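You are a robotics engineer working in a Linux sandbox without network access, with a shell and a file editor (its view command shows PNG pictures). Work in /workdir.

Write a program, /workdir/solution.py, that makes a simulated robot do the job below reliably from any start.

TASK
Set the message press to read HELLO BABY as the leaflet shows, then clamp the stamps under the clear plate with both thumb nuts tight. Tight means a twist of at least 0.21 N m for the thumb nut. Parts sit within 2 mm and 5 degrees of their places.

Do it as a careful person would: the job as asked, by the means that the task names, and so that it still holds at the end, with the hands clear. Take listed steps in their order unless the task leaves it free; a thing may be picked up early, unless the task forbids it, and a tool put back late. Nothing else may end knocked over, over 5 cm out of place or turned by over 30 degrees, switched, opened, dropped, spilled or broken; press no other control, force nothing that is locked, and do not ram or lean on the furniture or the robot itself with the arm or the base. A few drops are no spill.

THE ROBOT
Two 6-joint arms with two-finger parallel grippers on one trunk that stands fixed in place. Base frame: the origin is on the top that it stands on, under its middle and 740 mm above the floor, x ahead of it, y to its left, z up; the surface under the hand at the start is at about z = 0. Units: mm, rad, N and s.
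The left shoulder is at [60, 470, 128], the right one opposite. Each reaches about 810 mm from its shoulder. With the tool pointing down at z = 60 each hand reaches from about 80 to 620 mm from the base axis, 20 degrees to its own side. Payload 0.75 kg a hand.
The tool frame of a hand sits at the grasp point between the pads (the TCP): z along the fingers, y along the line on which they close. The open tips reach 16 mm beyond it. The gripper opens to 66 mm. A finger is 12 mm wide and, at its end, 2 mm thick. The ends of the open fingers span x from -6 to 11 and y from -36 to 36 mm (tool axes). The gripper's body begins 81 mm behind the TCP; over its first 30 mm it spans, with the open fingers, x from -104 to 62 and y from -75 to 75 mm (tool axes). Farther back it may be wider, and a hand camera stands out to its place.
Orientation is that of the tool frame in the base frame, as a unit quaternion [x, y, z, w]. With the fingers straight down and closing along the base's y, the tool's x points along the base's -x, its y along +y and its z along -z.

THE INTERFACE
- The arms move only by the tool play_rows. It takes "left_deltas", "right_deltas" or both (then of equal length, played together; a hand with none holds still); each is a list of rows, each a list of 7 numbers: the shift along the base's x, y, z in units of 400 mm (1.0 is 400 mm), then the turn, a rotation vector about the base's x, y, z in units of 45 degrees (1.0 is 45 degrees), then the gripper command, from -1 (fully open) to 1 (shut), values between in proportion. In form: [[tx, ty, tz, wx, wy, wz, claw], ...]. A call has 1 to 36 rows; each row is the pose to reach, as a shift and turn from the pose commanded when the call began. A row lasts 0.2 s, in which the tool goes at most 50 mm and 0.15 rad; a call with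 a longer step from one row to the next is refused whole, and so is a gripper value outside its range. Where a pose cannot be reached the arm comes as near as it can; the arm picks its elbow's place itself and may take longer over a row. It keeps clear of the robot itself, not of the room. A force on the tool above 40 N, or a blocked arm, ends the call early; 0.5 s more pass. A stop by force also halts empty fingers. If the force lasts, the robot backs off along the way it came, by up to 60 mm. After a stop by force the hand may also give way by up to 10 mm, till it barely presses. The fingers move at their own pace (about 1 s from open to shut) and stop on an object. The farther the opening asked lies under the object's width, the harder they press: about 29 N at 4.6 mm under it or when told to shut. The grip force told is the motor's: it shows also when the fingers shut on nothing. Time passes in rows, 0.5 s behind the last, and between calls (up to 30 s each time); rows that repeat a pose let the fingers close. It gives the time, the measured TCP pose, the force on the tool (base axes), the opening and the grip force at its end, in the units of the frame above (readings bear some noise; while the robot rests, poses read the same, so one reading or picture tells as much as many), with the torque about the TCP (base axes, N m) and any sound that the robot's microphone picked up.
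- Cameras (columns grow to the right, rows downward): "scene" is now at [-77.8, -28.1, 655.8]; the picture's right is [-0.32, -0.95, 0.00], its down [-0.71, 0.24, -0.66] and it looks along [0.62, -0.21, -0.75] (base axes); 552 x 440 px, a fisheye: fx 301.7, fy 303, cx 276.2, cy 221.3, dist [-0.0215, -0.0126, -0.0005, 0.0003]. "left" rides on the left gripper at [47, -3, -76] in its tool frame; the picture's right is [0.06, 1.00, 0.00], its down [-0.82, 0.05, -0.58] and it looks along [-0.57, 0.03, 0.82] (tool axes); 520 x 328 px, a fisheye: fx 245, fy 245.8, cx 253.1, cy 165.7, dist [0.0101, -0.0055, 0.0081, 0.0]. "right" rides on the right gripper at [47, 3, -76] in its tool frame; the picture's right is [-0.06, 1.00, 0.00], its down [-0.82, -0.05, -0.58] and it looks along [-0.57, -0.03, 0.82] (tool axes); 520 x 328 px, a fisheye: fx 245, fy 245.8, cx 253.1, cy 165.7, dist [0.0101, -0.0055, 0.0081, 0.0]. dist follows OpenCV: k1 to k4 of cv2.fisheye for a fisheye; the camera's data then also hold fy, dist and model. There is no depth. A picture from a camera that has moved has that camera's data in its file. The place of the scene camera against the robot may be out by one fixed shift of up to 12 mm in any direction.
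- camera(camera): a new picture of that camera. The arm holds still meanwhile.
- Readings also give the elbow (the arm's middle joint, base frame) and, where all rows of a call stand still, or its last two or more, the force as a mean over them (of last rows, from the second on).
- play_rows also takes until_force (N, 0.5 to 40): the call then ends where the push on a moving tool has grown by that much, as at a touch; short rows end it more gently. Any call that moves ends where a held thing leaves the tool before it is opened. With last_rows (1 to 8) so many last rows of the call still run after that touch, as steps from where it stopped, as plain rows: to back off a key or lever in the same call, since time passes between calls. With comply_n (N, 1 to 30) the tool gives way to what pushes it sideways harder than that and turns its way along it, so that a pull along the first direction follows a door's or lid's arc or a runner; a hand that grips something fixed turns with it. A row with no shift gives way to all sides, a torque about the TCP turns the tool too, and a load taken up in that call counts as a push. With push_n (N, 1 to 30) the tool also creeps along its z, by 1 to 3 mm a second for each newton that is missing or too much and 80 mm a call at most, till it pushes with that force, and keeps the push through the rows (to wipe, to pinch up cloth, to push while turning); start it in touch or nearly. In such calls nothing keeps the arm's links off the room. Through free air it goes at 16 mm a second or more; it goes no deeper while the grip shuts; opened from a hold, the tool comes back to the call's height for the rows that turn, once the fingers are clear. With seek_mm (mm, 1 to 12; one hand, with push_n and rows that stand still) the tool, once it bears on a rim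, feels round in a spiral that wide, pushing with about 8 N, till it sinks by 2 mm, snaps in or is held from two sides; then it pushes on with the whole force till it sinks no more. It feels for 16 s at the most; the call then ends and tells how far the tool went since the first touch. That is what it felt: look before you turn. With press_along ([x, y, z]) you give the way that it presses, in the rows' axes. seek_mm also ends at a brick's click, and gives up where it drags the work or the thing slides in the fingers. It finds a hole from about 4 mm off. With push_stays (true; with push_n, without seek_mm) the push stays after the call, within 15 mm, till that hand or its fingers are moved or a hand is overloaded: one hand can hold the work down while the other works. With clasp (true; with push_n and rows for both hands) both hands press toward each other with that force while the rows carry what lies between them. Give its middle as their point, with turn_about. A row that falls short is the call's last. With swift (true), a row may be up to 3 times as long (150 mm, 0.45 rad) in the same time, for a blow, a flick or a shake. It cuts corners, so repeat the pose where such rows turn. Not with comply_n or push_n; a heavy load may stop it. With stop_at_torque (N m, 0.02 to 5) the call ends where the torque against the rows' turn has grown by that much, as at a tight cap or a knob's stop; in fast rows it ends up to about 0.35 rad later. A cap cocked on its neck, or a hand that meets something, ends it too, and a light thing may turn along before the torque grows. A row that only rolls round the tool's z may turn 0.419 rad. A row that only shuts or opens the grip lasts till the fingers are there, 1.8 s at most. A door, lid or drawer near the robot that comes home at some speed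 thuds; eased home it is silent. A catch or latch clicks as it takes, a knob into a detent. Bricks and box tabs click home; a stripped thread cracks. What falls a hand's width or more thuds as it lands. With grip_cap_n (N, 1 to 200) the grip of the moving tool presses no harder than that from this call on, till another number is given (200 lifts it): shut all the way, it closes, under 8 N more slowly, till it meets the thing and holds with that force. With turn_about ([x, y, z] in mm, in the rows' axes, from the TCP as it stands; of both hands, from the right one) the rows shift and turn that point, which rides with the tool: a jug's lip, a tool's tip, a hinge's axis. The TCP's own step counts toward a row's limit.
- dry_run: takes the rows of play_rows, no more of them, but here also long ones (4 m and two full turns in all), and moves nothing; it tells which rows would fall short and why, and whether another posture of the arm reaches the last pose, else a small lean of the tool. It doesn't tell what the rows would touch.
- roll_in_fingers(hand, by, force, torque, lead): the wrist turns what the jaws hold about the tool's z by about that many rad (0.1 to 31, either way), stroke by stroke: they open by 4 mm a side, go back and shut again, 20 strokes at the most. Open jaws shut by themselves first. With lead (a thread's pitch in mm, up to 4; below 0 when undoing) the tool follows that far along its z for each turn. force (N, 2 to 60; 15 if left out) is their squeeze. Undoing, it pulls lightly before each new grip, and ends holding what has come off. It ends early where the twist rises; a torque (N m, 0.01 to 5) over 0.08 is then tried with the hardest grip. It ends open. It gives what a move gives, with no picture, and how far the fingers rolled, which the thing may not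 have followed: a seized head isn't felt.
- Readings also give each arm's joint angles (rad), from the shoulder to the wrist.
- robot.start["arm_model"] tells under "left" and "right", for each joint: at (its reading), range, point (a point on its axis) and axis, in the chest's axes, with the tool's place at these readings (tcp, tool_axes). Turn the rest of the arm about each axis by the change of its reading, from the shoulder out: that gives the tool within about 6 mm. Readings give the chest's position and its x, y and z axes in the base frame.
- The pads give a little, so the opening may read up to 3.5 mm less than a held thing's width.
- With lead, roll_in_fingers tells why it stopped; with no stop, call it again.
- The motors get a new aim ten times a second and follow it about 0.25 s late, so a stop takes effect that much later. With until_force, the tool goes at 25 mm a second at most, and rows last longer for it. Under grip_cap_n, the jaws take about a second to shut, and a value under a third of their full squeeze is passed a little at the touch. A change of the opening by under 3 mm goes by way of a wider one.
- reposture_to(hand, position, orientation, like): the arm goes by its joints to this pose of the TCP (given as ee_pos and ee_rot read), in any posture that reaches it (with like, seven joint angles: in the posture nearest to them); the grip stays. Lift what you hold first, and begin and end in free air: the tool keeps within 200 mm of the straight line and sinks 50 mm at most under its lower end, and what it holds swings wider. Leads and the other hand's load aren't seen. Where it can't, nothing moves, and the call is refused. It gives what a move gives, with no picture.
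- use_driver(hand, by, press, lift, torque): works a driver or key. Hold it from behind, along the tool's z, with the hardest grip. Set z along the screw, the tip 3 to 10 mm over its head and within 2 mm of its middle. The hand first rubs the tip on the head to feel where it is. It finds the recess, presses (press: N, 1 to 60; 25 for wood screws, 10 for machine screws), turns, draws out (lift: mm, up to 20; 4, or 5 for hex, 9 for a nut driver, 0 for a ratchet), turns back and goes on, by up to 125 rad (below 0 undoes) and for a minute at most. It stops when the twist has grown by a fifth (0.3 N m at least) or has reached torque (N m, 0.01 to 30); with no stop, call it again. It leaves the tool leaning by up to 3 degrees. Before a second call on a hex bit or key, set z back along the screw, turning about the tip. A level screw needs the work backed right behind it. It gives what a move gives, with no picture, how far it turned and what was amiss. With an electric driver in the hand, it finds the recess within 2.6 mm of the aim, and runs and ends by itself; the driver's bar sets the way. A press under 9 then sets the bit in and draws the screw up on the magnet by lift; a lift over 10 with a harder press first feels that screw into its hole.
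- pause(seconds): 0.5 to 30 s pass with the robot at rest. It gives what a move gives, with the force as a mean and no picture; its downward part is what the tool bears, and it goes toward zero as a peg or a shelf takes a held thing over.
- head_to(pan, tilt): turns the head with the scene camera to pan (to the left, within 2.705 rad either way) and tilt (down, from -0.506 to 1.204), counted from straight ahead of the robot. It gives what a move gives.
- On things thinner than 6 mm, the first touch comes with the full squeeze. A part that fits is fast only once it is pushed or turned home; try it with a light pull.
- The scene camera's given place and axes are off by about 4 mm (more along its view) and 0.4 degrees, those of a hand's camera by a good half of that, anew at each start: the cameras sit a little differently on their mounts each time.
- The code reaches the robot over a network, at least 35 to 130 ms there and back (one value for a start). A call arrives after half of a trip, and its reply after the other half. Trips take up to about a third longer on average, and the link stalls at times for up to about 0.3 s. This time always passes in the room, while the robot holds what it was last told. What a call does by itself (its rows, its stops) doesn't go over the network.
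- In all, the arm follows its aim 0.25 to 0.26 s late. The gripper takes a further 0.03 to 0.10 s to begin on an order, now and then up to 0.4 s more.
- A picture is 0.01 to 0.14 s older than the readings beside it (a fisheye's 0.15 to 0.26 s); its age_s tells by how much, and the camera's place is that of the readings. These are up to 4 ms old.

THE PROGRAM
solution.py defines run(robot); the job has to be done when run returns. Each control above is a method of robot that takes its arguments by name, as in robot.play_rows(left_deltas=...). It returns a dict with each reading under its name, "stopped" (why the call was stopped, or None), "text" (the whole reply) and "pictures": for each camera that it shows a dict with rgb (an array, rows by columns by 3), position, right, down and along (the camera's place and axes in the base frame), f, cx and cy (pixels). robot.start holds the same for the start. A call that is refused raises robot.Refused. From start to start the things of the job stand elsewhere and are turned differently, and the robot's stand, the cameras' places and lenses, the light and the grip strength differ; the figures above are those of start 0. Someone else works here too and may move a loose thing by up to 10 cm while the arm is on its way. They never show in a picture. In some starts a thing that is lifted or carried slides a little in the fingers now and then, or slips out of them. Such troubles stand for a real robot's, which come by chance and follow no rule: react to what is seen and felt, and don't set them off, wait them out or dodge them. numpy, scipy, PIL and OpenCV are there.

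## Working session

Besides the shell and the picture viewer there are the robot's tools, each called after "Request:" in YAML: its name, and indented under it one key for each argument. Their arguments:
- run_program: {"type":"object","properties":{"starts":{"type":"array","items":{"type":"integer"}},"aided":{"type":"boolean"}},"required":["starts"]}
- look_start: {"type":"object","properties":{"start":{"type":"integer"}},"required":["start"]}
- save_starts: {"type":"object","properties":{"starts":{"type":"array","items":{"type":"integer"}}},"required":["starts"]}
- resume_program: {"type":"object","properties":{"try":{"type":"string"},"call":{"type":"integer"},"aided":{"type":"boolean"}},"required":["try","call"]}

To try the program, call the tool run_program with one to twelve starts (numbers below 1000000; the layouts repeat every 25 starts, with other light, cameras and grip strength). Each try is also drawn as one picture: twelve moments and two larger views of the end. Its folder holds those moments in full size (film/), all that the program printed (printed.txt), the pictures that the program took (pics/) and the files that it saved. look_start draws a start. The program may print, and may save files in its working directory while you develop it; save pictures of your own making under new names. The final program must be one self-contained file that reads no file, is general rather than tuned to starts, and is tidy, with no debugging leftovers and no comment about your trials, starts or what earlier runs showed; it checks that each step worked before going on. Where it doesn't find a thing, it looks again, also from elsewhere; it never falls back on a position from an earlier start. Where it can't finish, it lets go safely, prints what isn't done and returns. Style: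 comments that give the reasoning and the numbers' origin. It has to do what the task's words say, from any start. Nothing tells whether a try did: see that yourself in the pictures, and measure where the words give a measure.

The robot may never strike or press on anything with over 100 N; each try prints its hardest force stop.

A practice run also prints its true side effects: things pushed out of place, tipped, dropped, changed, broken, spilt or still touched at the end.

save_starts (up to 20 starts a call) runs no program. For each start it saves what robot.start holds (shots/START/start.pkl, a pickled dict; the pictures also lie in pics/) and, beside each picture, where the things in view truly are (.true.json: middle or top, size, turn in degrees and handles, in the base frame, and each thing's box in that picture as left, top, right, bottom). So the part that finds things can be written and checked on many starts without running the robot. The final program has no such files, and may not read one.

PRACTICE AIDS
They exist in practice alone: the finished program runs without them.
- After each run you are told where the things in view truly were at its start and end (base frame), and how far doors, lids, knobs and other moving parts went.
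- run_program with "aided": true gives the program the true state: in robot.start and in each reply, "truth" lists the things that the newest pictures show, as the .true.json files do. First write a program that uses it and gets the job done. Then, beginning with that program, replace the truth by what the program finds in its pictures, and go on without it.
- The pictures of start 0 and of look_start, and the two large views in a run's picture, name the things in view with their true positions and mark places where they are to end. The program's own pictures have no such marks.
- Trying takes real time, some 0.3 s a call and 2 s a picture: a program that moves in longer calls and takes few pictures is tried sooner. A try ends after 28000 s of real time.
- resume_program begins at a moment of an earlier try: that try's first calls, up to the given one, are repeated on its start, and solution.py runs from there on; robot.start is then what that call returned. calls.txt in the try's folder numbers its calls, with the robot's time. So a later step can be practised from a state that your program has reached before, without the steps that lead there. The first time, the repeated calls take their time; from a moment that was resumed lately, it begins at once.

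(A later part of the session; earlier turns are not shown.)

```bash
cd /workdir; ls; wc -l src/*.py; cat mk.sh final.sh build.sh; cat src/z_run.py z_run.py z_head.txt 2>/dev/null
```

```text
__pycache__
an1.py
an10.py
an11.py
an12.py
an13.py
an14.py
an14_.py
an15.py
an16.py
an17.py
an18.py
an19.py
an2.py
an20.py
an21.py
an22.py
an23.py
an24.py
an25.py
an26.py
an27.py
an28.py
an29.py
an3.py
an30.py
an31.py
an32.py
an33.py
an34.py
an35.py
an36.py
an37.py
an38.py
an4.py
an5.py
an6.py
an7.py
an8.py
an9.py
ba.pkl
ba.py
ba2.pkl
ba2.py
ba3.py
build.sh
core.py
dev.py
devrun.py
dims.py
em.py
exp.py
exp2.py
final.sh
fing.py
kin0.py
let.pkl
let.py
lst.py
mk.sh
mont.py
pics
plot.py
runs
shots
solution.py
src
src_ctx4
start0
sv.py
sv2.py
sweep.py
top.py
tplan.py
tr.py
v
vis0.py
vw.py
x_main.py
x_nut1.py
x_old10.py
x_old8.py
x_old9.py
z_head.txt
z_run.py
zoom.py
  137 src/a_geom.py
  190 src/b_view.py
  155 src/c_models.py
   58 src/d_kin.py
  194 src/e_arm.py
  131 src/f_survey.py
  117 src/g_routes.py
   96 src/h_calibrate.py
  160 src/i_find.py
  121 src/j_things.py
  102 src/k_plan.py
  172 src/l_place.py
  299 src/m_job.py
 1932 total
#!/bin/bash
# dev build: solution.py = dev header + src + a main
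cd /workdir; ./build.sh
( echo "import sys; sys.path.insert(0,'/workdir'); import devrun"; cat core.py ${1:-x_main.py} ) > solution.py
python -c "import ast;ast.parse(open('solution.py').read())"
#!/bin/bash
cd /workdir; ./build.sh
cat z_head.txt core.py z_run.py | grep -v '# DEV$' > solution.py
python -c "import ast;ast.parse(open('solution.py').read())"; grep -nE "note\(|checkpoint|devrun" solution.py; wc -l solution.py
#!/bin/bash
cat $(ls src/*.py | sort) > core.py


def run(robot):
    job = Job(robot)
    try:
        job.work()
        print("The press reads HELLO BABY and both nuts are tight.")
    except Unfinished as reason:
        print("Not done:", reason)
    job.leave()
"""Sets the message press to HELLO BABY and clamps the stamps with the clear plate and both thumb nuts.

The scene camera gives a rough map of the table. Each arm then learns its own errors from pictures of the press,
and every grasp and every insertion is aimed by fitting outline models to a fresh picture of the hand's camera.
"""
```

```bash
cd /workdir; cat src/m_job.py
```

```text
# ------------------------------------------------------------------ the job

MESSAGE = "HELLOBABY"       # the leaflet sets it in this order, the far row first, then the plate and the nuts
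ON_PLATE = 38.5             # the height of a tight nut's underside
STROKE = 2.9                # the wrist rolls 3.05 rad either way
# The twist has to reach 0.21 N m. The wrist's friction varies by 0.05 N m, so the aim lies well above that;
# weak fingers ride over the nut's lobes first, and then three tries with the lesser value have to do.
TIGHT, ENOUGH = 0.38, 0.27


class Job(Workplace):
    def sight_press(self, arm, view):
        """Where this view shows the press: for the last mm only that counts, not the arm's readings."""
        letters = [(t.placed, t.letter) for t in self.things if t.placed and t.letter]
        hiding = [b for t in self.things if t.placed and not t.letter for b in moved(t.pose, t.opaque)]
        if arm.load is not None:
            hiding += moved(view.pose @ inverse(arm.mount) @ arm.held, arm.load.opaque)
        guess = inverse(view.pose) @ self.press
        for reaches in ((6, 2, 2), (14, 6, 2, 2)):
            fit = view.fit(press_lines(inverse(guess)[:3, 3], letters), guess, spread(reaches[0] / 2.5, 0.015), reaches,
                           others=moved(inverse(view.pose), hiding))
            note("  press", fit.quality, fit.count, to_twist(inverse(guess) @ fit.pose))  # DEV
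            if fit.quality > 0.5:
                return view.pose @ fit.pose
        raise Trouble(f"the {arm.name} hand's camera does not find the press")

    def sight_load(self, arm, view, may_turn=True):
        """Where the load lies in the fingers. Between flat pads it can only slide along them and turn on them."""
        tool, turn = view.pose @ inverse(arm.mount), np.kron(np.eye(2), arm.held[:3, :3])
        (p, quality), (slid, better) = (
            arm.load.fit(view, tool @ arm.held, turn.T @ spread((mm, 0.7, mm), (0.02, rad, 0.02)) @ turn, reaches)
            for mm, rad, reaches in ((1.2, 0.015, (5, 2, 2)), (5, 0.2 if may_turn else 0.015, (14, 6, 2, 2))))
        held = inverse(tool) @ (slid if better > quality + 0.08 else p)
        note("  load", quality, better, to_twist(inverse(arm.held) @ held), arm.opening)  # DEV
        if max(quality, better) > 0.45:
            arm.held = held

    def pick(self, thing, move):
        """Takes the thing up. Gives False if the last look shows that it needs another plan."""
        arm, grasp, letter, p = move.arm, move.grasp, thing.letter, thing.pose
        self.use(arm)
        self.space(arm).travel(raised(p @ grasp.tool, HOVER), move.opening)
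        for _ in range(3):
            before, p = p, self.measure(thing, arm.look(), 14)
            if p is None:
                self.lose(thing, thing.pose)
                raise Trouble(f"the {thing} is no longer where it was")
            tool, off = p @ grasp.tool, to_twist(inverse(before @ grasp.tool) @ p @ grasp.tool)
            cost, opening = effort(Space(arm, self.boxes(thing)), thing.pose, grasp)
            if cost == np.inf or thing.letter != letter or np.linalg.norm(off[3:]) > 15 * DEG:
                return False
            if np.linalg.norm(off[:3]) < 4 and opening == arm.asked:
                break
            arm.go(raised(tool, HOVER), opening=opening)
        arm.go(raised(tool, 16), tool, touching=True)
        if arm.held_up > 3.5:
            raise Trouble(f"the fingers met something above the {thing}")
        arm.grip(0)
        note("gripped", thing, arm.opening, arm.held_up)  # DEV
        if abs(arm.opening + 0.8 - grasp.width) > 2.5:
            raise Trouble(f"the fingers closed to {arm.opening} mm at the {thing}")
        arm.load, arm.held = thing, inverse(grasp.tool)
        self.sight_load(arm, arm.look())
        return True

    def let_go(self, arm):
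        """Opens by little, so that the fingers stay clear of the neighbours, and draws straight up."""
        if arm.load is not None:
            arm.load.pose, arm.load = arm.pose_at(arm.reading()) @ arm.held, None
        arm.grip(min(arm.opening + 9, FULL_OPENING) if arm.asked == 0 else arm.asked)
        arm.follow([arm.q] + (arm.straight(arm.q, raised(arm.pose, 35)) or Space(arm, self.boxes()).aloft(arm.q) or [arm.q]))

    def put_down(self, arm, p):
        """Feels for the table in steps of 3 mm, about 8 N each, as its height is known only to a few mm."""
        self.space(arm).travel(raised(p @ inverse(arm.held), 20))
        self.sight_load(arm, arm.look())
        for depth in range(1, 14, 3):
            arm.go(raised(p @ inverse(arm.held), -depth), touching=True)
            note("  down", depth, arm.held_up)  # DEV
            if arm.held_up > 2.5:
                break
        arm.go(raised(arm.pose, max(arm.held_up - 1.5, 0)), touching=True)
        self.let_go(arm)

    def insert(self, arm, seat):
        """Lowers the load into its seat (press frame), which takes it within about 1 mm.

        The soft arm lands some tenths of a mm off, anew each time, so a miss is lifted and tried again.
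        """
        thing, random, offset = arm.load, np.random.default_rng(), np.zeros(3)
        self.space(arm).travel(raised(self.press @ seat @ inverse(arm.held), thing.entry + 13))
        for attempt in range(8):
            view = arm.look()
            self.sight_load(arm, view)
            goal = self.sight_press(arm, view) @ pose(offset) @ seat @ inverse(arm.held)
            # A mm of command beyond the rim presses with 2.5 N. The arm may stop 3 mm short, hence the second push.
            for height in (thing.entry - 4.2, thing.entry - 7):
                arm.go(raised(goal, height), touching=True)
                view = arm.look()
                # Down here the load's lower edges blend with the deck, and they alone would tell a turn.
                self.sight_load(arm, view, may_turn=False)
                there = inverse(self.sight_press(arm, view)) @ view.pose @ inverse(arm.mount) @ arm.held
                note("insert", attempt, height, to_twist(inverse(seat) @ there), arm.held_up)  # DEV
                if apply(inverse(seat) @ there, thing.feet)[:, 2].max() < thing.entry - 2.1:
                    return arm.go(raised(goal, min(height, -0.5)), touching=True)
            miss = there[:3, 3] - seat[:3, 3]
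            offset = (0.5 * (offset - miss) + random.normal(0, 0.1 * attempt, 3)) * (1, 1, 0)
            arm.go(raised(goal, thing.entry + 13))
        raise Trouble(f"the {thing} does not go into its place")

    def seated(self, thing, letter, seat, view):
        """Whether the view shows the thing in its seat, to the task's 2 mm and 5 degrees."""
        thing.pose = thing.nearest(seat)
        p = self.measure(thing, view, 8)
        read, thing.letter = thing.letter, letter
        off = None if p is None else thing.offset(seat, p)
        note("seated?", thing, read, off)  # DEV
        return p is not None and read == letter and np.abs(off[:3]).max() < 2 and np.linalg.norm(off[3:]) < 5 * DEG

    def confirm(self, things, turns=(None, 0, 130)):
        """Checks placed things from where the hand is, or with it turned so. What fails each time counts as loose."""
        for turn in turns:
            target = np.mean([thing.middle[:3, 3] for thing in things], axis=0)
            view = self.active.look() if turn is None else self.look_at(target, 90, yaws=[turn + d for d in (0, 50, -50)])
            if view is not None:
                press = self.sight_press(self.active, view)
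                things = [t for t in things if not self.seated(t, t.letter, press @ t.seat(t.placed), view)]
            if not things:
                return True
        for thing in things:
            thing.placed, thing.measured, thing.looks, self.lost = None, False, 0, thing.pose
        return False

    def recover(self):
        """After a mishap: what is still held goes onto a free spot, and the hand draws up."""
        arm = self.active
        if arm is None:
            return
        thing = arm.load
        if thing is not None and thing.placed:
            arm.load = None
        elif thing is not None:
            arm.grip(0)
            if arm.opening < 15:
                arm.load = None
                self.lose(thing, arm.pose)
        if arm.load is not None:
            space, grasp = Space(arm, self.boxes(thing)), Grasp(inverse(arm.held), arm.opening, 0)
            boxes = self.boxes(thing) + robot_boxes(self.arms)
            for stance in stances(thing):
                for _, p in free_spots(thing, boxes, stance, lambda spot: 0.004 * apart(spot, arm.pose)):
                    if effort(space, p, grasp)[0] < 20:
                        return self.put_down(arm, p)
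        self.let_go(arm)

    def bring(self, thing, move, at):
        """Carries out a move. Gives whether the thing is now seen in its place."""
        arm = move.arm
        note("MOVE", thing, thing.pose[:3, 3], move.arm.name, move.cost, move.opening, move.final, move.end[:2, 3])  # DEV
        if not self.pick(thing, move):
            return False
        if not move.final:
            self.put_down(arm, move.end)
            return False
        self.insert(arm, inverse(self.press) @ move.end)
        thing.placed = at
        if isinstance(thing, Nut):
            # The thread takes under the light push, before the fingers let go.
            arm.roll(STROKE, 0.25, touching=True, stop_at_torque=0.3)
        self.let_go(arm)
        return self.confirm([thing])

    def advance(self, kind, letter, at):
        """Brings a thing one move nearer to this place of the press. Gives it once it is there."""
        for thing in self.things:
            if thing.placed == at:
                return thing
        seat, things = self.press @ kind.seat(at), self.provide(kind, letter)
        if not things:
            raise Unfinished(f"no {kind.__name__.lower()} {letter or ''} was found")
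        for thing in things:
            # It may have dropped into its place, and a nut there must not be pulled at.
            if thing.letter == letter and np.abs(thing.offset(seat, thing.pose) / (4, 4, 3, 0.1, 0.1, 0.1)).max() < 1:
                thing.placed = at
                if self.confirm([thing], (0, 130)):
                    return thing
        move, thing = min(((plan(t, seat, self.arms, self.boxes(t), self.active), t) for t in things),
                          key=lambda found: found[0].cost)
        if move.cost == np.inf:
            self.lose(thing, thing.pose)
            raise Trouble(f"the fingers find no room at the {thing}")
        try:
            return self.bring(thing, move, at) and thing
        except Trouble:
            thing.failed[move.arm.name, id(move.grasp)] += 1
            raise

    def persist(self, step, tries, failure):
        """Repeats a step till it gives a result, with the hand set free after each mishap."""
        for _ in range(tries):
            checkpoint(self)  # DEV
            try:
                if result := step():
                    return result
            except (Trouble, self.robot.Refused) as trouble:
                print(trouble)
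                note("TROUBLE", trouble)  # DEV
                with contextlib.suppress(Trouble, self.robot.Refused):
                    self.recover()
        raise Unfinished(failure)

    def set_part(self, kind, letter, at):
        return self.persist(functools.partial(self.advance, kind, letter, at), 14,
                            f"the {kind.__name__.lower()} {letter or ''} is not in its place")

    def set_message(self):
        stamps = [self.set_part(Stamp, letter, at) for letter, at in zip(MESSAGE, POCKETS)]
        return self.confirm(stamps, (0, 180, 90))

    def wound_back(self, arm, p):
        """Of the eight grasps of a nut at p, the one that leaves the wrist the longest stroke."""
        tools = [p @ grasp.tool for grasp in Nut.grasps if not grasp.drawback]
        reached = [(arm.link.hand * q[5], tool) for tool in tools if (q := arm.joints_for(tool)) is not None]
        if not reached:
            raise Trouble(f"the {arm.name} arm does not reach the nut")
        return min(reached, key=lambda found: found[0])[1]

    def grip_nut(self, arm, nut):
        """Takes the nut on its stud from just above it. Gives how high it still stands over the plate."""
        view = arm.look()
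        press, p = self.sight_press(arm, view), self.measure(nut, view, 8)
        there = None if p is None else inverse(press) @ p
        if there is None or apart(there, flat(*nut.placed)) > 2.5:
            self.confirm([nut], (0, 130))
            raise Trouble("the nut is not seen on its stud")
        tool = self.wound_back(arm, press @ flat(*there[:3, 3], yaw_of(there)))
        arm.go(raised(tool, 16), tool, touching=True)
        arm.grip(0)
        note("regrip", there[:3, 3], tilt_of(there) / DEG, yaw_of(there) / DEG % 45, arm.opening, arm.rolled, arm.held_up)  # DEV
        if abs(arm.opening - 26) > 3:
            raise Trouble(f"the fingers closed to {arm.opening} mm at the nut")
        return there[2, 3] - ON_PLATE

    def turn_nut(self, arm, gap):
        """One stroke. Gives the greatest twist that the nut has withstood in it.

        The thread advances 1 mm a turn, and the gap may be overrated by 1.5 mm; from there on the wrist goes in steps.
        Once the nut bears, its twist grows by 0.8 N m a radian.
        """
        gripped, first, most = arm.opening, arm.rolled, 0.0
        if gap > 1.6:
            arm.roll(min(arm.rolled + (gap - 1.5) * math.tau, STROKE), 0.25, touching=True, stop_at_torque=0.3)
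            arm.idle.append(arm.twist)
        while arm.rolled < STROKE - 0.05 and most < TIGHT and (most < 0.12 or arm.opening < gripped + 0.9):
            step = 0.04 if gap == -1 and arm.rolled < first + 0.15 else 0.4 if most < 0.12 and gap > -1 else 0.1
            arm.roll(min(arm.rolled + step, STROKE), 0.1, touching=True)
            twist = arm.twist - np.median(arm.idle)
            note("  twist", arm.rolled, arm.twist, twist, arm.opening)  # DEV
            if twist < 0.1 and most < 0.2:
                arm.idle.append(arm.twist)
            most = max(most, twist)
        return most

    def tighten(self, at):
        """Turns the nut on this stud till it is tight. Gives the twist that it withstands."""
        nut, twists = self.set_part(Nut, None, at), []
        arm = min(self.arms, key=lambda a: apart(nut.pose, pose(a.shoulder)))
        self.use(arm)
        self.space(arm).travel(raised(self.wound_back(arm, self.press @ flat(*at, nut.pose[2, 3])), HOVER), 44)
        for _ in range(16):
            gap = self.grip_nut(arm, nut)
            # Should the stroke be stopped, the next one goes in small steps.
            bore, nut.bears = nut.bears, True
            twists.append(self.turn_nut(arm, -1 if bore else gap))
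            nut.bears = twists[-1] > 0.2
            arm.grip(44)
            # A rolling wrist lets the other joints creep, so the readings say nothing about the command here.
            arm.go(raised(arm.pose, HOVER), touching=True)
            if twists[-1] > TIGHT or sum(twist > ENOUGH for twist in twists) >= 3:
                return max(twists)
            arm.roll(-2.55, 0.4, touching=True)
        raise Trouble("the nut does not get tight")

    def work(self):
        self.persist(self.prepare, 3, "the table could not be made out")
        self.persist(self.set_message, 3, "the message does not read right")
        self.set_part(Plate, None, (0, 0))
        # One nut may ease the other, so each is tried a second time.
        for at in STUDS + STUDS[::-1]:
            twist = self.persist(functools.partial(self.tighten, at), 4, "a nut is not tight")
            print(f"the nut at y = {at[1]} withstands {twist:.2f} N m")

    def leave(self):
        """Lets go of what is still held, and parks the hands."""
        if self.active is not None and self.active.load is not None:
            self.recover()
        self.use(None)
```

```bash
cd /workdir; cat src/a_geom.py src/b_view.py src/c_models.py
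```

```text
import collections
import contextlib
import functools
import itertools
import math

import cv2
import numpy as np
from scipy import ndimage

DEG = math.pi / 180
UP = np.array([0.0, 0.0, 1.0])


class Trouble(Exception):
    """A step did not work; the message tells what was seen or felt."""


class Unfinished(Exception):
    """The job cannot go on."""


# ------------------------------------------------------------------ poses (4 x 4, mm and rad)

def rot(vector):
    return cv2.Rodrigues(np.asarray(vector, float))[0]


def rotvec(matrix):
    return cv2.Rodrigues(np.ascontiguousarray(matrix[:3, :3]))[0].ravel()


def pose(place=(0, 0, 0), axes=np.eye(3)):
    result = np.eye(4)
    result[:3, :3], result[:3, 3] = axes, place
    return result


def flat(x, y, z=0.0, yaw=0.0):
    return pose((x, y, z), rot((0, 0, yaw)))


def inverse(p):
    return pose(-p[:3, :3].T @ p[:3, 3], p[:3, :3].T)


def apply(p, points):
    return np.asarray(points, float) @ p[:3, :3].T + p[:3, 3]


def from_twist(twist):
    return pose(twist[:3], rot(twist[3:]))


def to_twist(p):
    return np.r_[p[:3, 3], rotvec(p)]


def hand_down(yaw=0.0):
    """The tool's axes with the fingers straight down."""
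    return pose(axes=rot((0, 0, yaw)) @ rot((0, math.pi, 0)))


def raised(p, height):
    return pose((0, 0, height)) @ p


def yaw_of(p):
    return math.atan2(p[1, 0], p[0, 0])


def tilt_of(p):
    return math.acos(np.clip(p[2, 2], -1, 1))


def apart(a, b):
    """Distance on the table between two poses."""
    return float(np.hypot(*(a[:2, 3] - b[:2, 3])))


def wrap(angle):
    return (angle + math.pi) % (2 * math.pi) - math.pi


def unit(vectors):
    return vectors / (np.linalg.norm(vectors, axis=-1, keepdims=True) + 1e-12)


def spread(mm, rad):
    """Information matrix of a pose that is known to these standard deviations."""
    return np.diag(1 / np.r_[np.broadcast_to(mm, 3), np.broadcast_to(rad, 3)] ** 2)


def box(p, low, high):
    """A box in the frame p, as the pose of its middle and its half sizes."""
    low, high = np.asarray(low, float), np.asarray(high, float)
    return p @ pose((low + high) / 2), (high - low) / 2


def moved(p, boxes):
    return [(p @ middle, half) for middle, half in boxes]


def corners(boxes):
    signs = np.array(list(itertools.product((1, -1), repeat=3)))
    return np.vstack([apply(middle, signs * half) for middle, half in boxes])


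def column(p, radius, low, high):
    """An upright cylinder, as the four boxes of an octagon."""
    return [box(p @ flat(0, 0, 0, k * 45 * DEG), (-radius, -0.41 * radius, low), (radius, 0.41 * radius, high))
            for k in range(4)]


def clearance(points, boxes):
    """Least distance of the points from the boxes; below zero inside one."""
    if not boxes:
        return np.inf
    middles, halves = map(np.array, zip(*boxes))
    beyond = np.abs(middles[:, :3, :3].swapaxes(1, 2) @ (np.ascontiguousarray(points.T) - middles[:, :3, 3:]))
    beyond -= halves[..., None]
    deepest = beyond.max(axis=1).min()
    return float(deepest if deepest < 0 else np.sqrt((np.maximum(beyond, 0) ** 2).sum(axis=1).min()))


def hidden(points, boxes):
    """Which points (camera frame) lie behind one of the boxes."""
    result = np.zeros(len(points), bool)
    for middle, half in boxes:
        eye = -middle[:3, 3] @ middle[:3, :3]
        rays = points @ middle[:3, :3] + 1e-9
        # The box is shrunk a little so that it does not hide its own outline.
        a, b = (0.15 - half - eye) / rays, (half - 0.15 - eye) / rays
        enter, leave = np.minimum(a, b).max(axis=1), np.maximum(a, b).min(axis=1)
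        result |= (enter < leave) & (enter < 1) & (leave > 0)
    return result


# ------------------------------------------------------------------ pictures and outline fitting

STEP, INK, TEAL, PINK, DARK, CLEAR = range(6)      # what a picture shows across a line of a model


def lines(path, kind, pitch, margin=1.5, closed=False):
    """Samples (place, direction, kind) along a polyline; blur rounds corners, so they are left out."""
    path = np.asarray(path, float)
    samples = []
    for a, b in zip(path, np.roll(path, -1, axis=0) if closed else path[1:]):
        length = np.linalg.norm(b - a)
        inner = max(length - 2 * margin, 0.0)
        count = int(inner / pitch) + 1
        for s in (np.arange(count) + 0.5) / count * inner + (length - inner) / 2:
            samples.append(np.r_[a + (b - a) * s / length, (b - a) / length, kind])
    return np.array(samples)


def rectangle(half_x, half_y, z, kind, pitch, margin=1.5, at=(0, 0)):
    path = [(at[0] + sx * half_x, at[1] + sy * half_y, z) for sx, sy in ((1, 1), (-1, 1), (-1, -1), (1, -1))]
    return lines(path, kind, pitch, margin, closed=True)


def circle(radius, z, kind, count, at=(0, 0)):
    a = np.arange(count) * 2 * math.pi / count
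    c, s, zero = np.cos(a), np.sin(a), np.zeros(count)
    return np.c_[at[0] + radius * c, at[1] + radius * s, zero + z, -s, c, zero, zero + kind]


def placed(p, samples):
    return np.c_[apply(p, samples[:, :3]), samples[:, 3:6] @ p[:3, :3].T, samples[:, 6]]


class View:
    """A picture with its lens, the camera's pose, and a mask of what the fingers cover."""

    def __init__(self, picture):
        self.focal = np.array([picture["f"], picture.get("fy", picture["f"])])
        self.centre = np.array([picture["cx"], picture["cy"]])
        self.bend = np.asarray(picture.get("dist", np.zeros(4)), float)
        axes = np.array([picture["right"], picture["down"], picture["along"]], float).T
        u, _, vt = np.linalg.svd(axes)
        self.pose = pose(picture["position"], u @ vt)
        self.rgb = np.asarray(picture["rgb"], np.float32)
        red, green, blue = np.moveaxis(self.rgb, 2, 0)
        self.grey = self.rgb.mean(axis=2)
        self.layers = np.dstack([self.grey, red - green, blue - green])
        self.size = np.array(self.grey.shape[::-1])
        # The fisheye leaves the corners of the picture black.
        black = ndimage.binary_opening(self.rgb.max(axis=2) < 14, iterations=2)
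        self.covered = ndimage.binary_dilation(black, iterations=4)

    def _bent(self, angle):
        return angle * (1 + sum(k * angle ** (2 * i + 2) for i, k in enumerate(self.bend)))

    def project(self, points):
        """Pixels of points in the camera's frame."""
        radius = np.hypot(points[..., 0], points[..., 1]) + 1e-9
        angle = np.minimum(np.arctan2(radius, points[..., 2]), 1.5)
        return points[..., :2] * (self._bent(angle) / radius)[..., None] * self.focal + self.centre

    def pixels(self, points):
        """Pixels of points in the base frame."""
        return self.project(apply(inverse(self.pose), points))

    def rays(self, pixels):
        plane = (np.asarray(pixels, float) - self.centre) / self.focal
        bent = np.linalg.norm(plane, axis=-1) + 1e-9
        angle = bent
        for _ in range(5):
            angle = angle * bent / self._bent(angle)
        return np.concatenate([plane * (np.sin(angle) / bent)[..., None], np.cos(angle)[..., None]], axis=-1)

    def on_level(self, pixels, height):
        """Where the pixels' rays meet a level plane."""
        rays = self.rays(pixels) @ self.pose[:3, :3].T
        return self.pose[:3, 3] + rays * ((height - self.pose[2, 3]) / np.minimum(rays[..., 2], -1e-3))[..., None]

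    def sample(self, image, pixels):
        grid = pixels.astype(np.float32).reshape(-1, pixels.shape[-2], 2)
        values = cv2.remap(image, grid, None, cv2.INTER_LINEAR, borderMode=cv2.BORDER_REPLICATE)
        return values.reshape(pixels.shape[:-1] + image.shape[2:])

    def shows(self, pixels):
        inside = np.all((pixels > 2) & (pixels < self.size - 3), axis=-1)
        columns, rows = np.moveaxis(np.clip(np.round(pixels), 0, self.size - 1).astype(int), -1, 0)
        return inside & ~self.covered[rows, columns]

    def answers(self, samples, reach):
        """How strongly the picture shows each sample's (camera frame) line, at offsets across it."""
        points, directions, kind = samples[:, :3], samples[:, 3:6], samples[:, 6]
        at = self.project(points)
        along = unit(self.project(points + 0.3 * directions) - at)
        normal = np.c_[along[:, 1], -along[:, 0]]       # to the left, where a signed outline has its inside
        offsets = np.arange(-reach - 4, reach + 4.1, 0.5)
        track = at[:, None] + normal[:, None] * offsets[None, :, None]
        profile = sum(self.sample(self.layers, track + side * along[:, None]) for side in (-1, 0, 1)) / 3
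        slope = ndimage.gaussian_filter1d(profile, 1.3 + reach / 10, axis=1, order=1) * 2
        answer = np.sqrt(slope[..., 0] ** 2 + 2 * (slope[..., 1:] ** 2).sum(axis=2))
        answer[kind == TEAL] = -2 * slope[kind == TEAL, :, 1]
        answer[kind == PINK] = slope[kind == PINK, :, 1]
        answer[kind == DARK] = -slope[kind == DARK, :, 0]
        if np.any(kind == CLEAR):
            # The clear plate takes about 4 % of the red from what lies under it; far stronger steps are not its edge.
            tint = profile[kind == CLEAR, :, 1] / (profile[kind == CLEAR, :, 0] + 8)
            faint = -1000 * ndimage.gaussian_filter1d(tint, 1.8 + reach / 10, axis=1, order=1)
            answer[kind == CLEAR] = faint * (ndimage.maximum_filter1d(np.abs(faint), 11, axis=1) < 22)
        if np.any(kind == INK):
            # An ink stroke is 1.7 mm wide: the filter is matched to its width in this picture.
            width = 1.7 * self.focal[0] / np.linalg.norm(points[kind == INK], axis=1).mean()
            sigma = max(0.9, 0.35 * width)
            bend = ndimage.gaussian_filter1d(profile[kind == INK, :, 0], 2 * sigma, axis=1, order=2)
            answer[kind == INK] = 4 * sigma * bend
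        return at, normal, offsets[7:-7], answer[:, 7:-7]

    def slopes(self, p, local, normal):
        """How far each point moves along its normal, in pixels, per mm and rad of the model's pose."""
        points = apply(p, local)
        at = self.project(points)
        slope = np.stack([np.einsum("ij,ij->i", self.project(points + 0.05 * axis) - at, normal) / 0.05
                          for axis in p[:3, :3].T], axis=1)
        return np.c_[slope, np.cross(local, slope)]

    def fit(self, samples, guess, prior, reaches=(6, 2, 2), own=(), others=(), start=None):
        """Moves a model (its pose in the camera's frame) till its lines lie on the picture's.

        prior is the information on the guess; own (model frame) and others (camera frame) are boxes
        that may hide lines. Each reach is how many pixels are searched across the lines in one round.
        """
        p, result = guess if start is None else start, Fit(guess, np.zeros((6, 6)), 0.0, 0)
        for reach in reaches:
            points = apply(p, samples[:, :3])
            seen = samples[self.shows(self.project(points)) & ~hidden(points, moved(p, own) + list(others))]
            if len(seen) < 6:
                break
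            at, normal, offsets, answer = self.answers(placed(p, seen), reach)
            jacobian, off = self.slopes(p, seen[:, :3], normal), to_twist(inverse(guess) @ p)
            if reach > 3:
                p = p @ from_twist(best_step(answer, offsets, jacobian, prior, off))
                continue
            shift, weight = nearest_peaks(answer, offsets)
            step = np.zeros(6)
            for _ in range(5):
                # Cauchy weights; neighbouring samples err alike, so each counts as good to 0.7 pixel.
                miss = shift - jacobian @ step
                trust = weight / (1 + (miss / (0.25 * reach)) ** 2) / 0.7 ** 2
                information = jacobian.T @ (jacobian * trust[:, None])
                step += np.linalg.solve(information + prior, jacobian.T @ (trust * miss) - prior @ (off + step))
            p = p @ from_twist(step)
            result = Fit(p, information, float(np.mean(weight * np.exp(-0.5 * (miss / 0.8) ** 2))), len(seen))
        return result


def best_step(answer, offsets, jacobian, prior, off):
    """Random search for the step that most lines favour together, so that no single one traps the fit."""
    merit = np.clip(answer, -3, 30)
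    merit = np.pad(merit / (np.abs(merit) + 8), ((0, 0), (1, 1)))
    # Steps are drawn from the prior, narrowed so that the lines stay within the offsets searched.
    width = np.linalg.inv(prior + jacobian.T @ jacobian / len(jacobian) * (2.5 / offsets[-1]) ** 2)
    middle, random, best = np.zeros(6), np.random.default_rng(0), (-np.inf, None)
    for _ in range(5):
        steps = middle + random.standard_normal((800, 6)) @ np.linalg.cholesky(width).T
        steps[0] = middle if best[1] is None else best[1]
        places = np.clip(np.round((steps @ jacobian.T - offsets[0]) * 2).astype(int) + 1, 0, merit.shape[1] - 1)
        scores = merit[np.arange(len(merit)), places].sum(axis=1)
        scores -= 0.5 * np.einsum("ij,jk,ik->i", steps + off, prior, steps + off)
        top = steps[np.argsort(-scores)[:20]]
        best, middle = (scores.max(), top[0]), top[:5].mean(axis=0)
        width = 0.2 * width + 0.8 * np.cov(top.T)
    return best[1]


def nearest_peaks(answer, offsets):
    """The offset of the likeliest line for each sample, and a weight (zero: none found)."""
    peaks = (answer[:, 1:-1] >= answer[:, :-2]) & (answer[:, 1:-1] > answer[:, 2:])
    merit = peaks * np.sqrt(np.clip(answer[:, 1:-1], 0, 25)) * np.exp(-0.5 * (offsets[1:-1] / (0.6 * offsets[-1])) ** 2)
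    best, rows = merit.argmax(axis=1) + 1, np.arange(len(answer))
    before, top, after = answer[rows, best - 1], answer[rows, best], answer[rows, best + 1]
    shift = offsets[best] + np.clip(0.25 * (before - after) / (before - 2 * top + after - 1e-9), -0.5, 0.5)
    # The grain gives slopes of about 1 grey level a pixel; from 6 on an edge counts in full.
    return shift, np.clip((top - 1.2) / 5, 0, 1) * (merit.max(axis=1) > 0)


class Fit:
    """A fitted pose, its information matrix, the share of lines that agree, and how many were in view."""

    def __init__(self, p, information, quality, count):
        self.pose, self.information, self.quality, self.count = p, information, quality, count


# ------------------------------------------------------------------ the things, in mm
# All sizes were measured in close pictures from the hand cameras.

# A fingertip ends 16.6 mm beyond the TCP and its middle lies 3.3 mm toward the camera.
TIPS = np.array([3.3, 0.0, 16.6])


def finger_lines(opening):
    """The three straight outlines of each finger that the hand's camera sees (tool frame)."""
    outlines = (((7.3, 0.05, 16.6), (1.7, 0.05, 16.6), 1.2), ((-5.7, 1.2, 4.8), (-17.8, 4.6, -28.8), 3),
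                ((15.4, 17.3, -18.6), (10.2, 6.9, 6.6), 2.3))
    samples = []
    for side in (1, -1):
        for a, b, pitch in outlines:
            ends = (np.array([a, b]) + (0, opening / 2, 0)) * (1, side, 1)
            samples.append(lines(ends[::side], DARK, pitch, margin=0))
    return np.vstack(samples)


def finger_slice(opening, side, back):
    """Corners of a finger's cross-section so far behind its tip."""
    half, inner, outer = 4.9 + 0.36 * back, opening / 2 + 0.1 * back, opening / 2 + 2.8 + 0.41 * back
    narrow = 4.9 + 0.21 * back
    return np.array([(TIPS[0] + x, side * y, TIPS[2] - back)
                     for x, y in ((-half, inner), (half, inner), (narrow, outer), (-narrow, outer))])


@functools.cache
def hand_points(opening):
    """Points all over the fingers, the gripper's cross-shaped body, its camera and the wrist (tool frame)."""
    slices = [finger_slice(opening, side, back) for side in (1, -1) for back in (0, 4, 8, 13, 20, 30, 45, 65)]
    fingers = np.vstack(slices + [(s + np.roll(s, 1, axis=0)) / 2 for s in slices])
    body = [(x, y, z) for xs, ys, zs in (((-30, 0, 30), range(-75, 76, 15), (-81, -111)),
                                         (np.linspace(-104, 62, 11), (-25, 0, 25), (-81, -111)),
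                                         ((35, 62), (-22, 0, 22), (-68,)),
                                         ((-35, 0, 35), (-35, 0, 35), (-145, -180, -215)))
            for x in xs for y in ys for z in zs]
    return np.vstack([fingers, body])


# A stamp's frame lies under its foot; x is the letter's up and y its left.
HEAD = box(np.eye(4), (-12.85, -10.75, 5), (12.85, 10.75, 22))
FOOT = box(np.eye(4), (-9, -6.5, 0), (9, 6.5, 5))
FACE = 22.0

# Each letter's strokes, as (right, up) from the middle of the face.
LETTERS = {
    "A": [[(-6.2, -8.3), (0, 8.3), (6.2, -8.3)], [(-4.2, -3.1), (4.2, -3.1)]],
    "B": [[(-5.2, 0), (2.3, 0), (4.7, 2.2), (4.7, 6.1), (2.3, 8.3), (-5.2, 8.3), (-5.2, -8.3), (2.6, -8.3),
           (5.7, -6), (5.7, -2.3), (2.3, 0)]],
    "E": [[(5.2, 8.3), (-5.2, 8.3), (-5.2, -8.3), (5.2, -8.3)], [(-5.2, 0), (3.1, 0)]],
    "F": [[(5.2, 8.3), (-5.2, 8.3), (-5.2, -8.3)], [(-5.2, 0), (3.1, 0)]],
    "H": [[(-5.2, 8.3), (-5.2, -8.3)], [(5.2, 8.3), (5.2, -8.3)], [(-5.2, 0), (5.2, 0)]],
    "L": [[(-5.2, 8.3), (-5.2, -8.3), (5.2, -8.3)]],
    "O": [[(-2.6, 8.3), (2.6, 8.3), (5.7, 5), (5.7, -5), (2.6, -8.3), (-2.6, -8.3), (-5.7, -5), (-5.7, 5),
           (-2.6, 8.3)]],
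    "R": [[(-5.2, -8.3), (-5.2, 8.3), (2.6, 8.3), (5.2, 6.1), (5.2, 2.4), (2.6, 0.2), (-5.2, 0.2)],
          [(-0.3, 0.2), (5.3, -8.3)]],
    "V": [[(-6.2, 8.3), (0, -8.3), (6.2, 8.3)]],
    "Y": [[(-5.7, 8.3), (0, 0), (5.7, 8.3)], [(0, 0), (0, -8.3)]],
}


def strokes(letter):
    """A letter's strokes in the stamp's frame; they print 3 % smaller than drawn above."""
    return [np.array([(0.967 * up, -0.972 * right, FACE) for right, up in stroke]) for stroke in LETTERS.get(letter, ())]


def edges(block, pitch):
    middle, (x, y, z) = block
    uprights = [lines([(a * x, b * y, -z), (a * x, b * y, z)], STEP, pitch, 2) for a in (1, -1) for b in (1, -1)]
    return placed(middle, np.vstack([rectangle(x, y, side * z, STEP, pitch, 2) for side in (1, -1)] + uprights))


@functools.cache
def stamp_lines(letter, foot=False):
    """The head's edges and the letter's strokes; the foot shows only on a stamp that has tipped over."""
    parts = [edges(HEAD, 2.5)] + [lines(stroke, INK, 1.5, 1.3) for stroke in strokes(letter)]
    return np.vstack(parts + [edges(FOOT, 2)[edges(FOOT, 2)[:, 2] < 4.9]] * foot)


# The press's frame lies on the table under its middle, with x away from the robot.
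DECK, SEAT = 22.0, 11.0         # heights of the deck, and of a seated stamp's lowest point
POCKETS = [(21.95, (2 - i) * 25.57) for i in range(5)] + [(-21.95, (1.5 - i) * 25.57) for i in range(4)]


def press_lines(eye, letters=()):
    """The deck, its brackets, the (pocket, letter)s set so far and the other pockets, seen from eye (press frame)."""
    samples = [rectangle(43.95, 100, DECK, STEP, 5, 4)]
    for at, letter in letters:
        face = stamp_lines(letter)[stamp_lines(letter)[:, 2] > FACE - 0.1]
        samples.append(placed(flat(*at, SEAT), face[::2]))
    for at in sorted(set(POCKETS) - dict(letters).keys()):
        ledge = rectangle(10.9, 9.3, DECK - 7.9, DARK, 4.5, 2, at)
        rays = eye - ledge[:, :3]
        hiding = (rays[:, 0] * ledge[:, 4] - rays[:, 1] * ledge[:, 3]) / rays[:, 2] * 7.9
        samples += [rectangle(13.2, 11.4, DECK, DARK, 4.5, 3, at), ledge[hiding < 1.4]]
    bracket = np.array([(44.5, 76), (54.95, 76), (54.95, 112), (24, 112), (24, 100.5)])
    for signs in itertools.product((1, -1), repeat=2):
        samples.append(lines(np.c_[bracket * signs, np.full(5, DECK - 1.9)], STEP, 5, 2))
    return np.vstack(samples)


def facing(samples, eye):
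    """Which samples of a level outline lie on its side toward the eye."""
    rays = eye - samples[:, :3]
    return rays[:, 0] * samples[:, 4] > rays[:, 1] * samples[:, 3]


# The plate's frame lies under its middle, with y along it as on the press.
STUDS = [(0, 84), (0, -84)]
KNOB = box(np.eye(4), (-12, -12, 19), (12, 12, 35))
SHEET = box(np.eye(4), (-39, -99, 0), (39, 99, 5))


def plate_lines(eye, dark=False):
    """The outlines of sheet and knob. Flat on the table the sheet looks dark; elsewhere only its tint shows."""
    knob = circle(14, 31.3, TEAL, 28), circle(13.4, 18.7, TEAL, 28)
    sheet = [rectangle(39.2, 99, 1, STEP, 5, 8) if dark else rectangle(40, 100.3, z, CLEAR, 5, 8) for z in (4.7, 0.3)]
    return np.vstack([ring[facing(ring, eye) == near] for rings in (sheet, knob) for near, ring in enumerate(rings)])


# A nut is a disc with eight lobes, one of them along x, on a narrower hub.
def nut_lines(eye):
    def ring(z, kind):
        angles = (np.arange(8)[:, None] * 45 + (-15, -7, 0, 7, 15)).ravel() * DEG + np.array([[0], [0.01]])
        radii = 13.25 + 1.1 * np.abs(np.cos(4 * angles))
        at, ahead = np.stack([radii * np.cos(angles), radii * np.sin(angles), np.full(angles.shape, z)], axis=-1)
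        return np.c_[at, unit(ahead - at), np.full(len(at), kind)]

    near = facing(ring(15, PINK), eye)
    return np.vstack([ring(15, PINK)[~near], ring(15, STEP)[near], ring(5, PINK)[near], circle(3.14, 15, DARK, 12)])


def press_boxes(p):
    """The base plate, the deck in its brackets, and the two studs on their posts."""
    posts = [box(p @ flat(*at), (-r, -r, 0), (r, r, top)) for at in STUDS for r, top in ((9, 33), (3, 49))]
    return [box(p, (-64, -122, 0), (64, 122, 8)), box(p, (-55, -112, 0), (55, 112, 20)),
            box(p, (-44, -100, 0), (44, 100, DECK))] + posts


def leaflet_box(p, depth, margin=0):
    """The leaflet is 420 mm wide and leans back by 193 mm over 265 mm; p lies on its lower edge."""
    return box(p @ pose(axes=rot((0, math.atan2(193, 265), 0))), (0, -210 - margin, 0), (depth, 210 + margin, 328))


# The robot's own parts: the mast leans back from its collar and flange; an arm's base has a housing behind it.
FLANGE = column(flat(0, 0), 40, 0, 60) + column(flat(0, 0), 52, 0, 30)
MAST = FLANGE + column(pose((0, 0, 70), rot((0, -0.3, 0))), 29, -20, 450)


def base_boxes(shoulder):
    p = flat(*shoulder[:2])
    return column(p, 78, 0, 175) + column(p, 105, 0, 20) + [box(p, (-200, -55, 0), (0, 55, 75))]
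```

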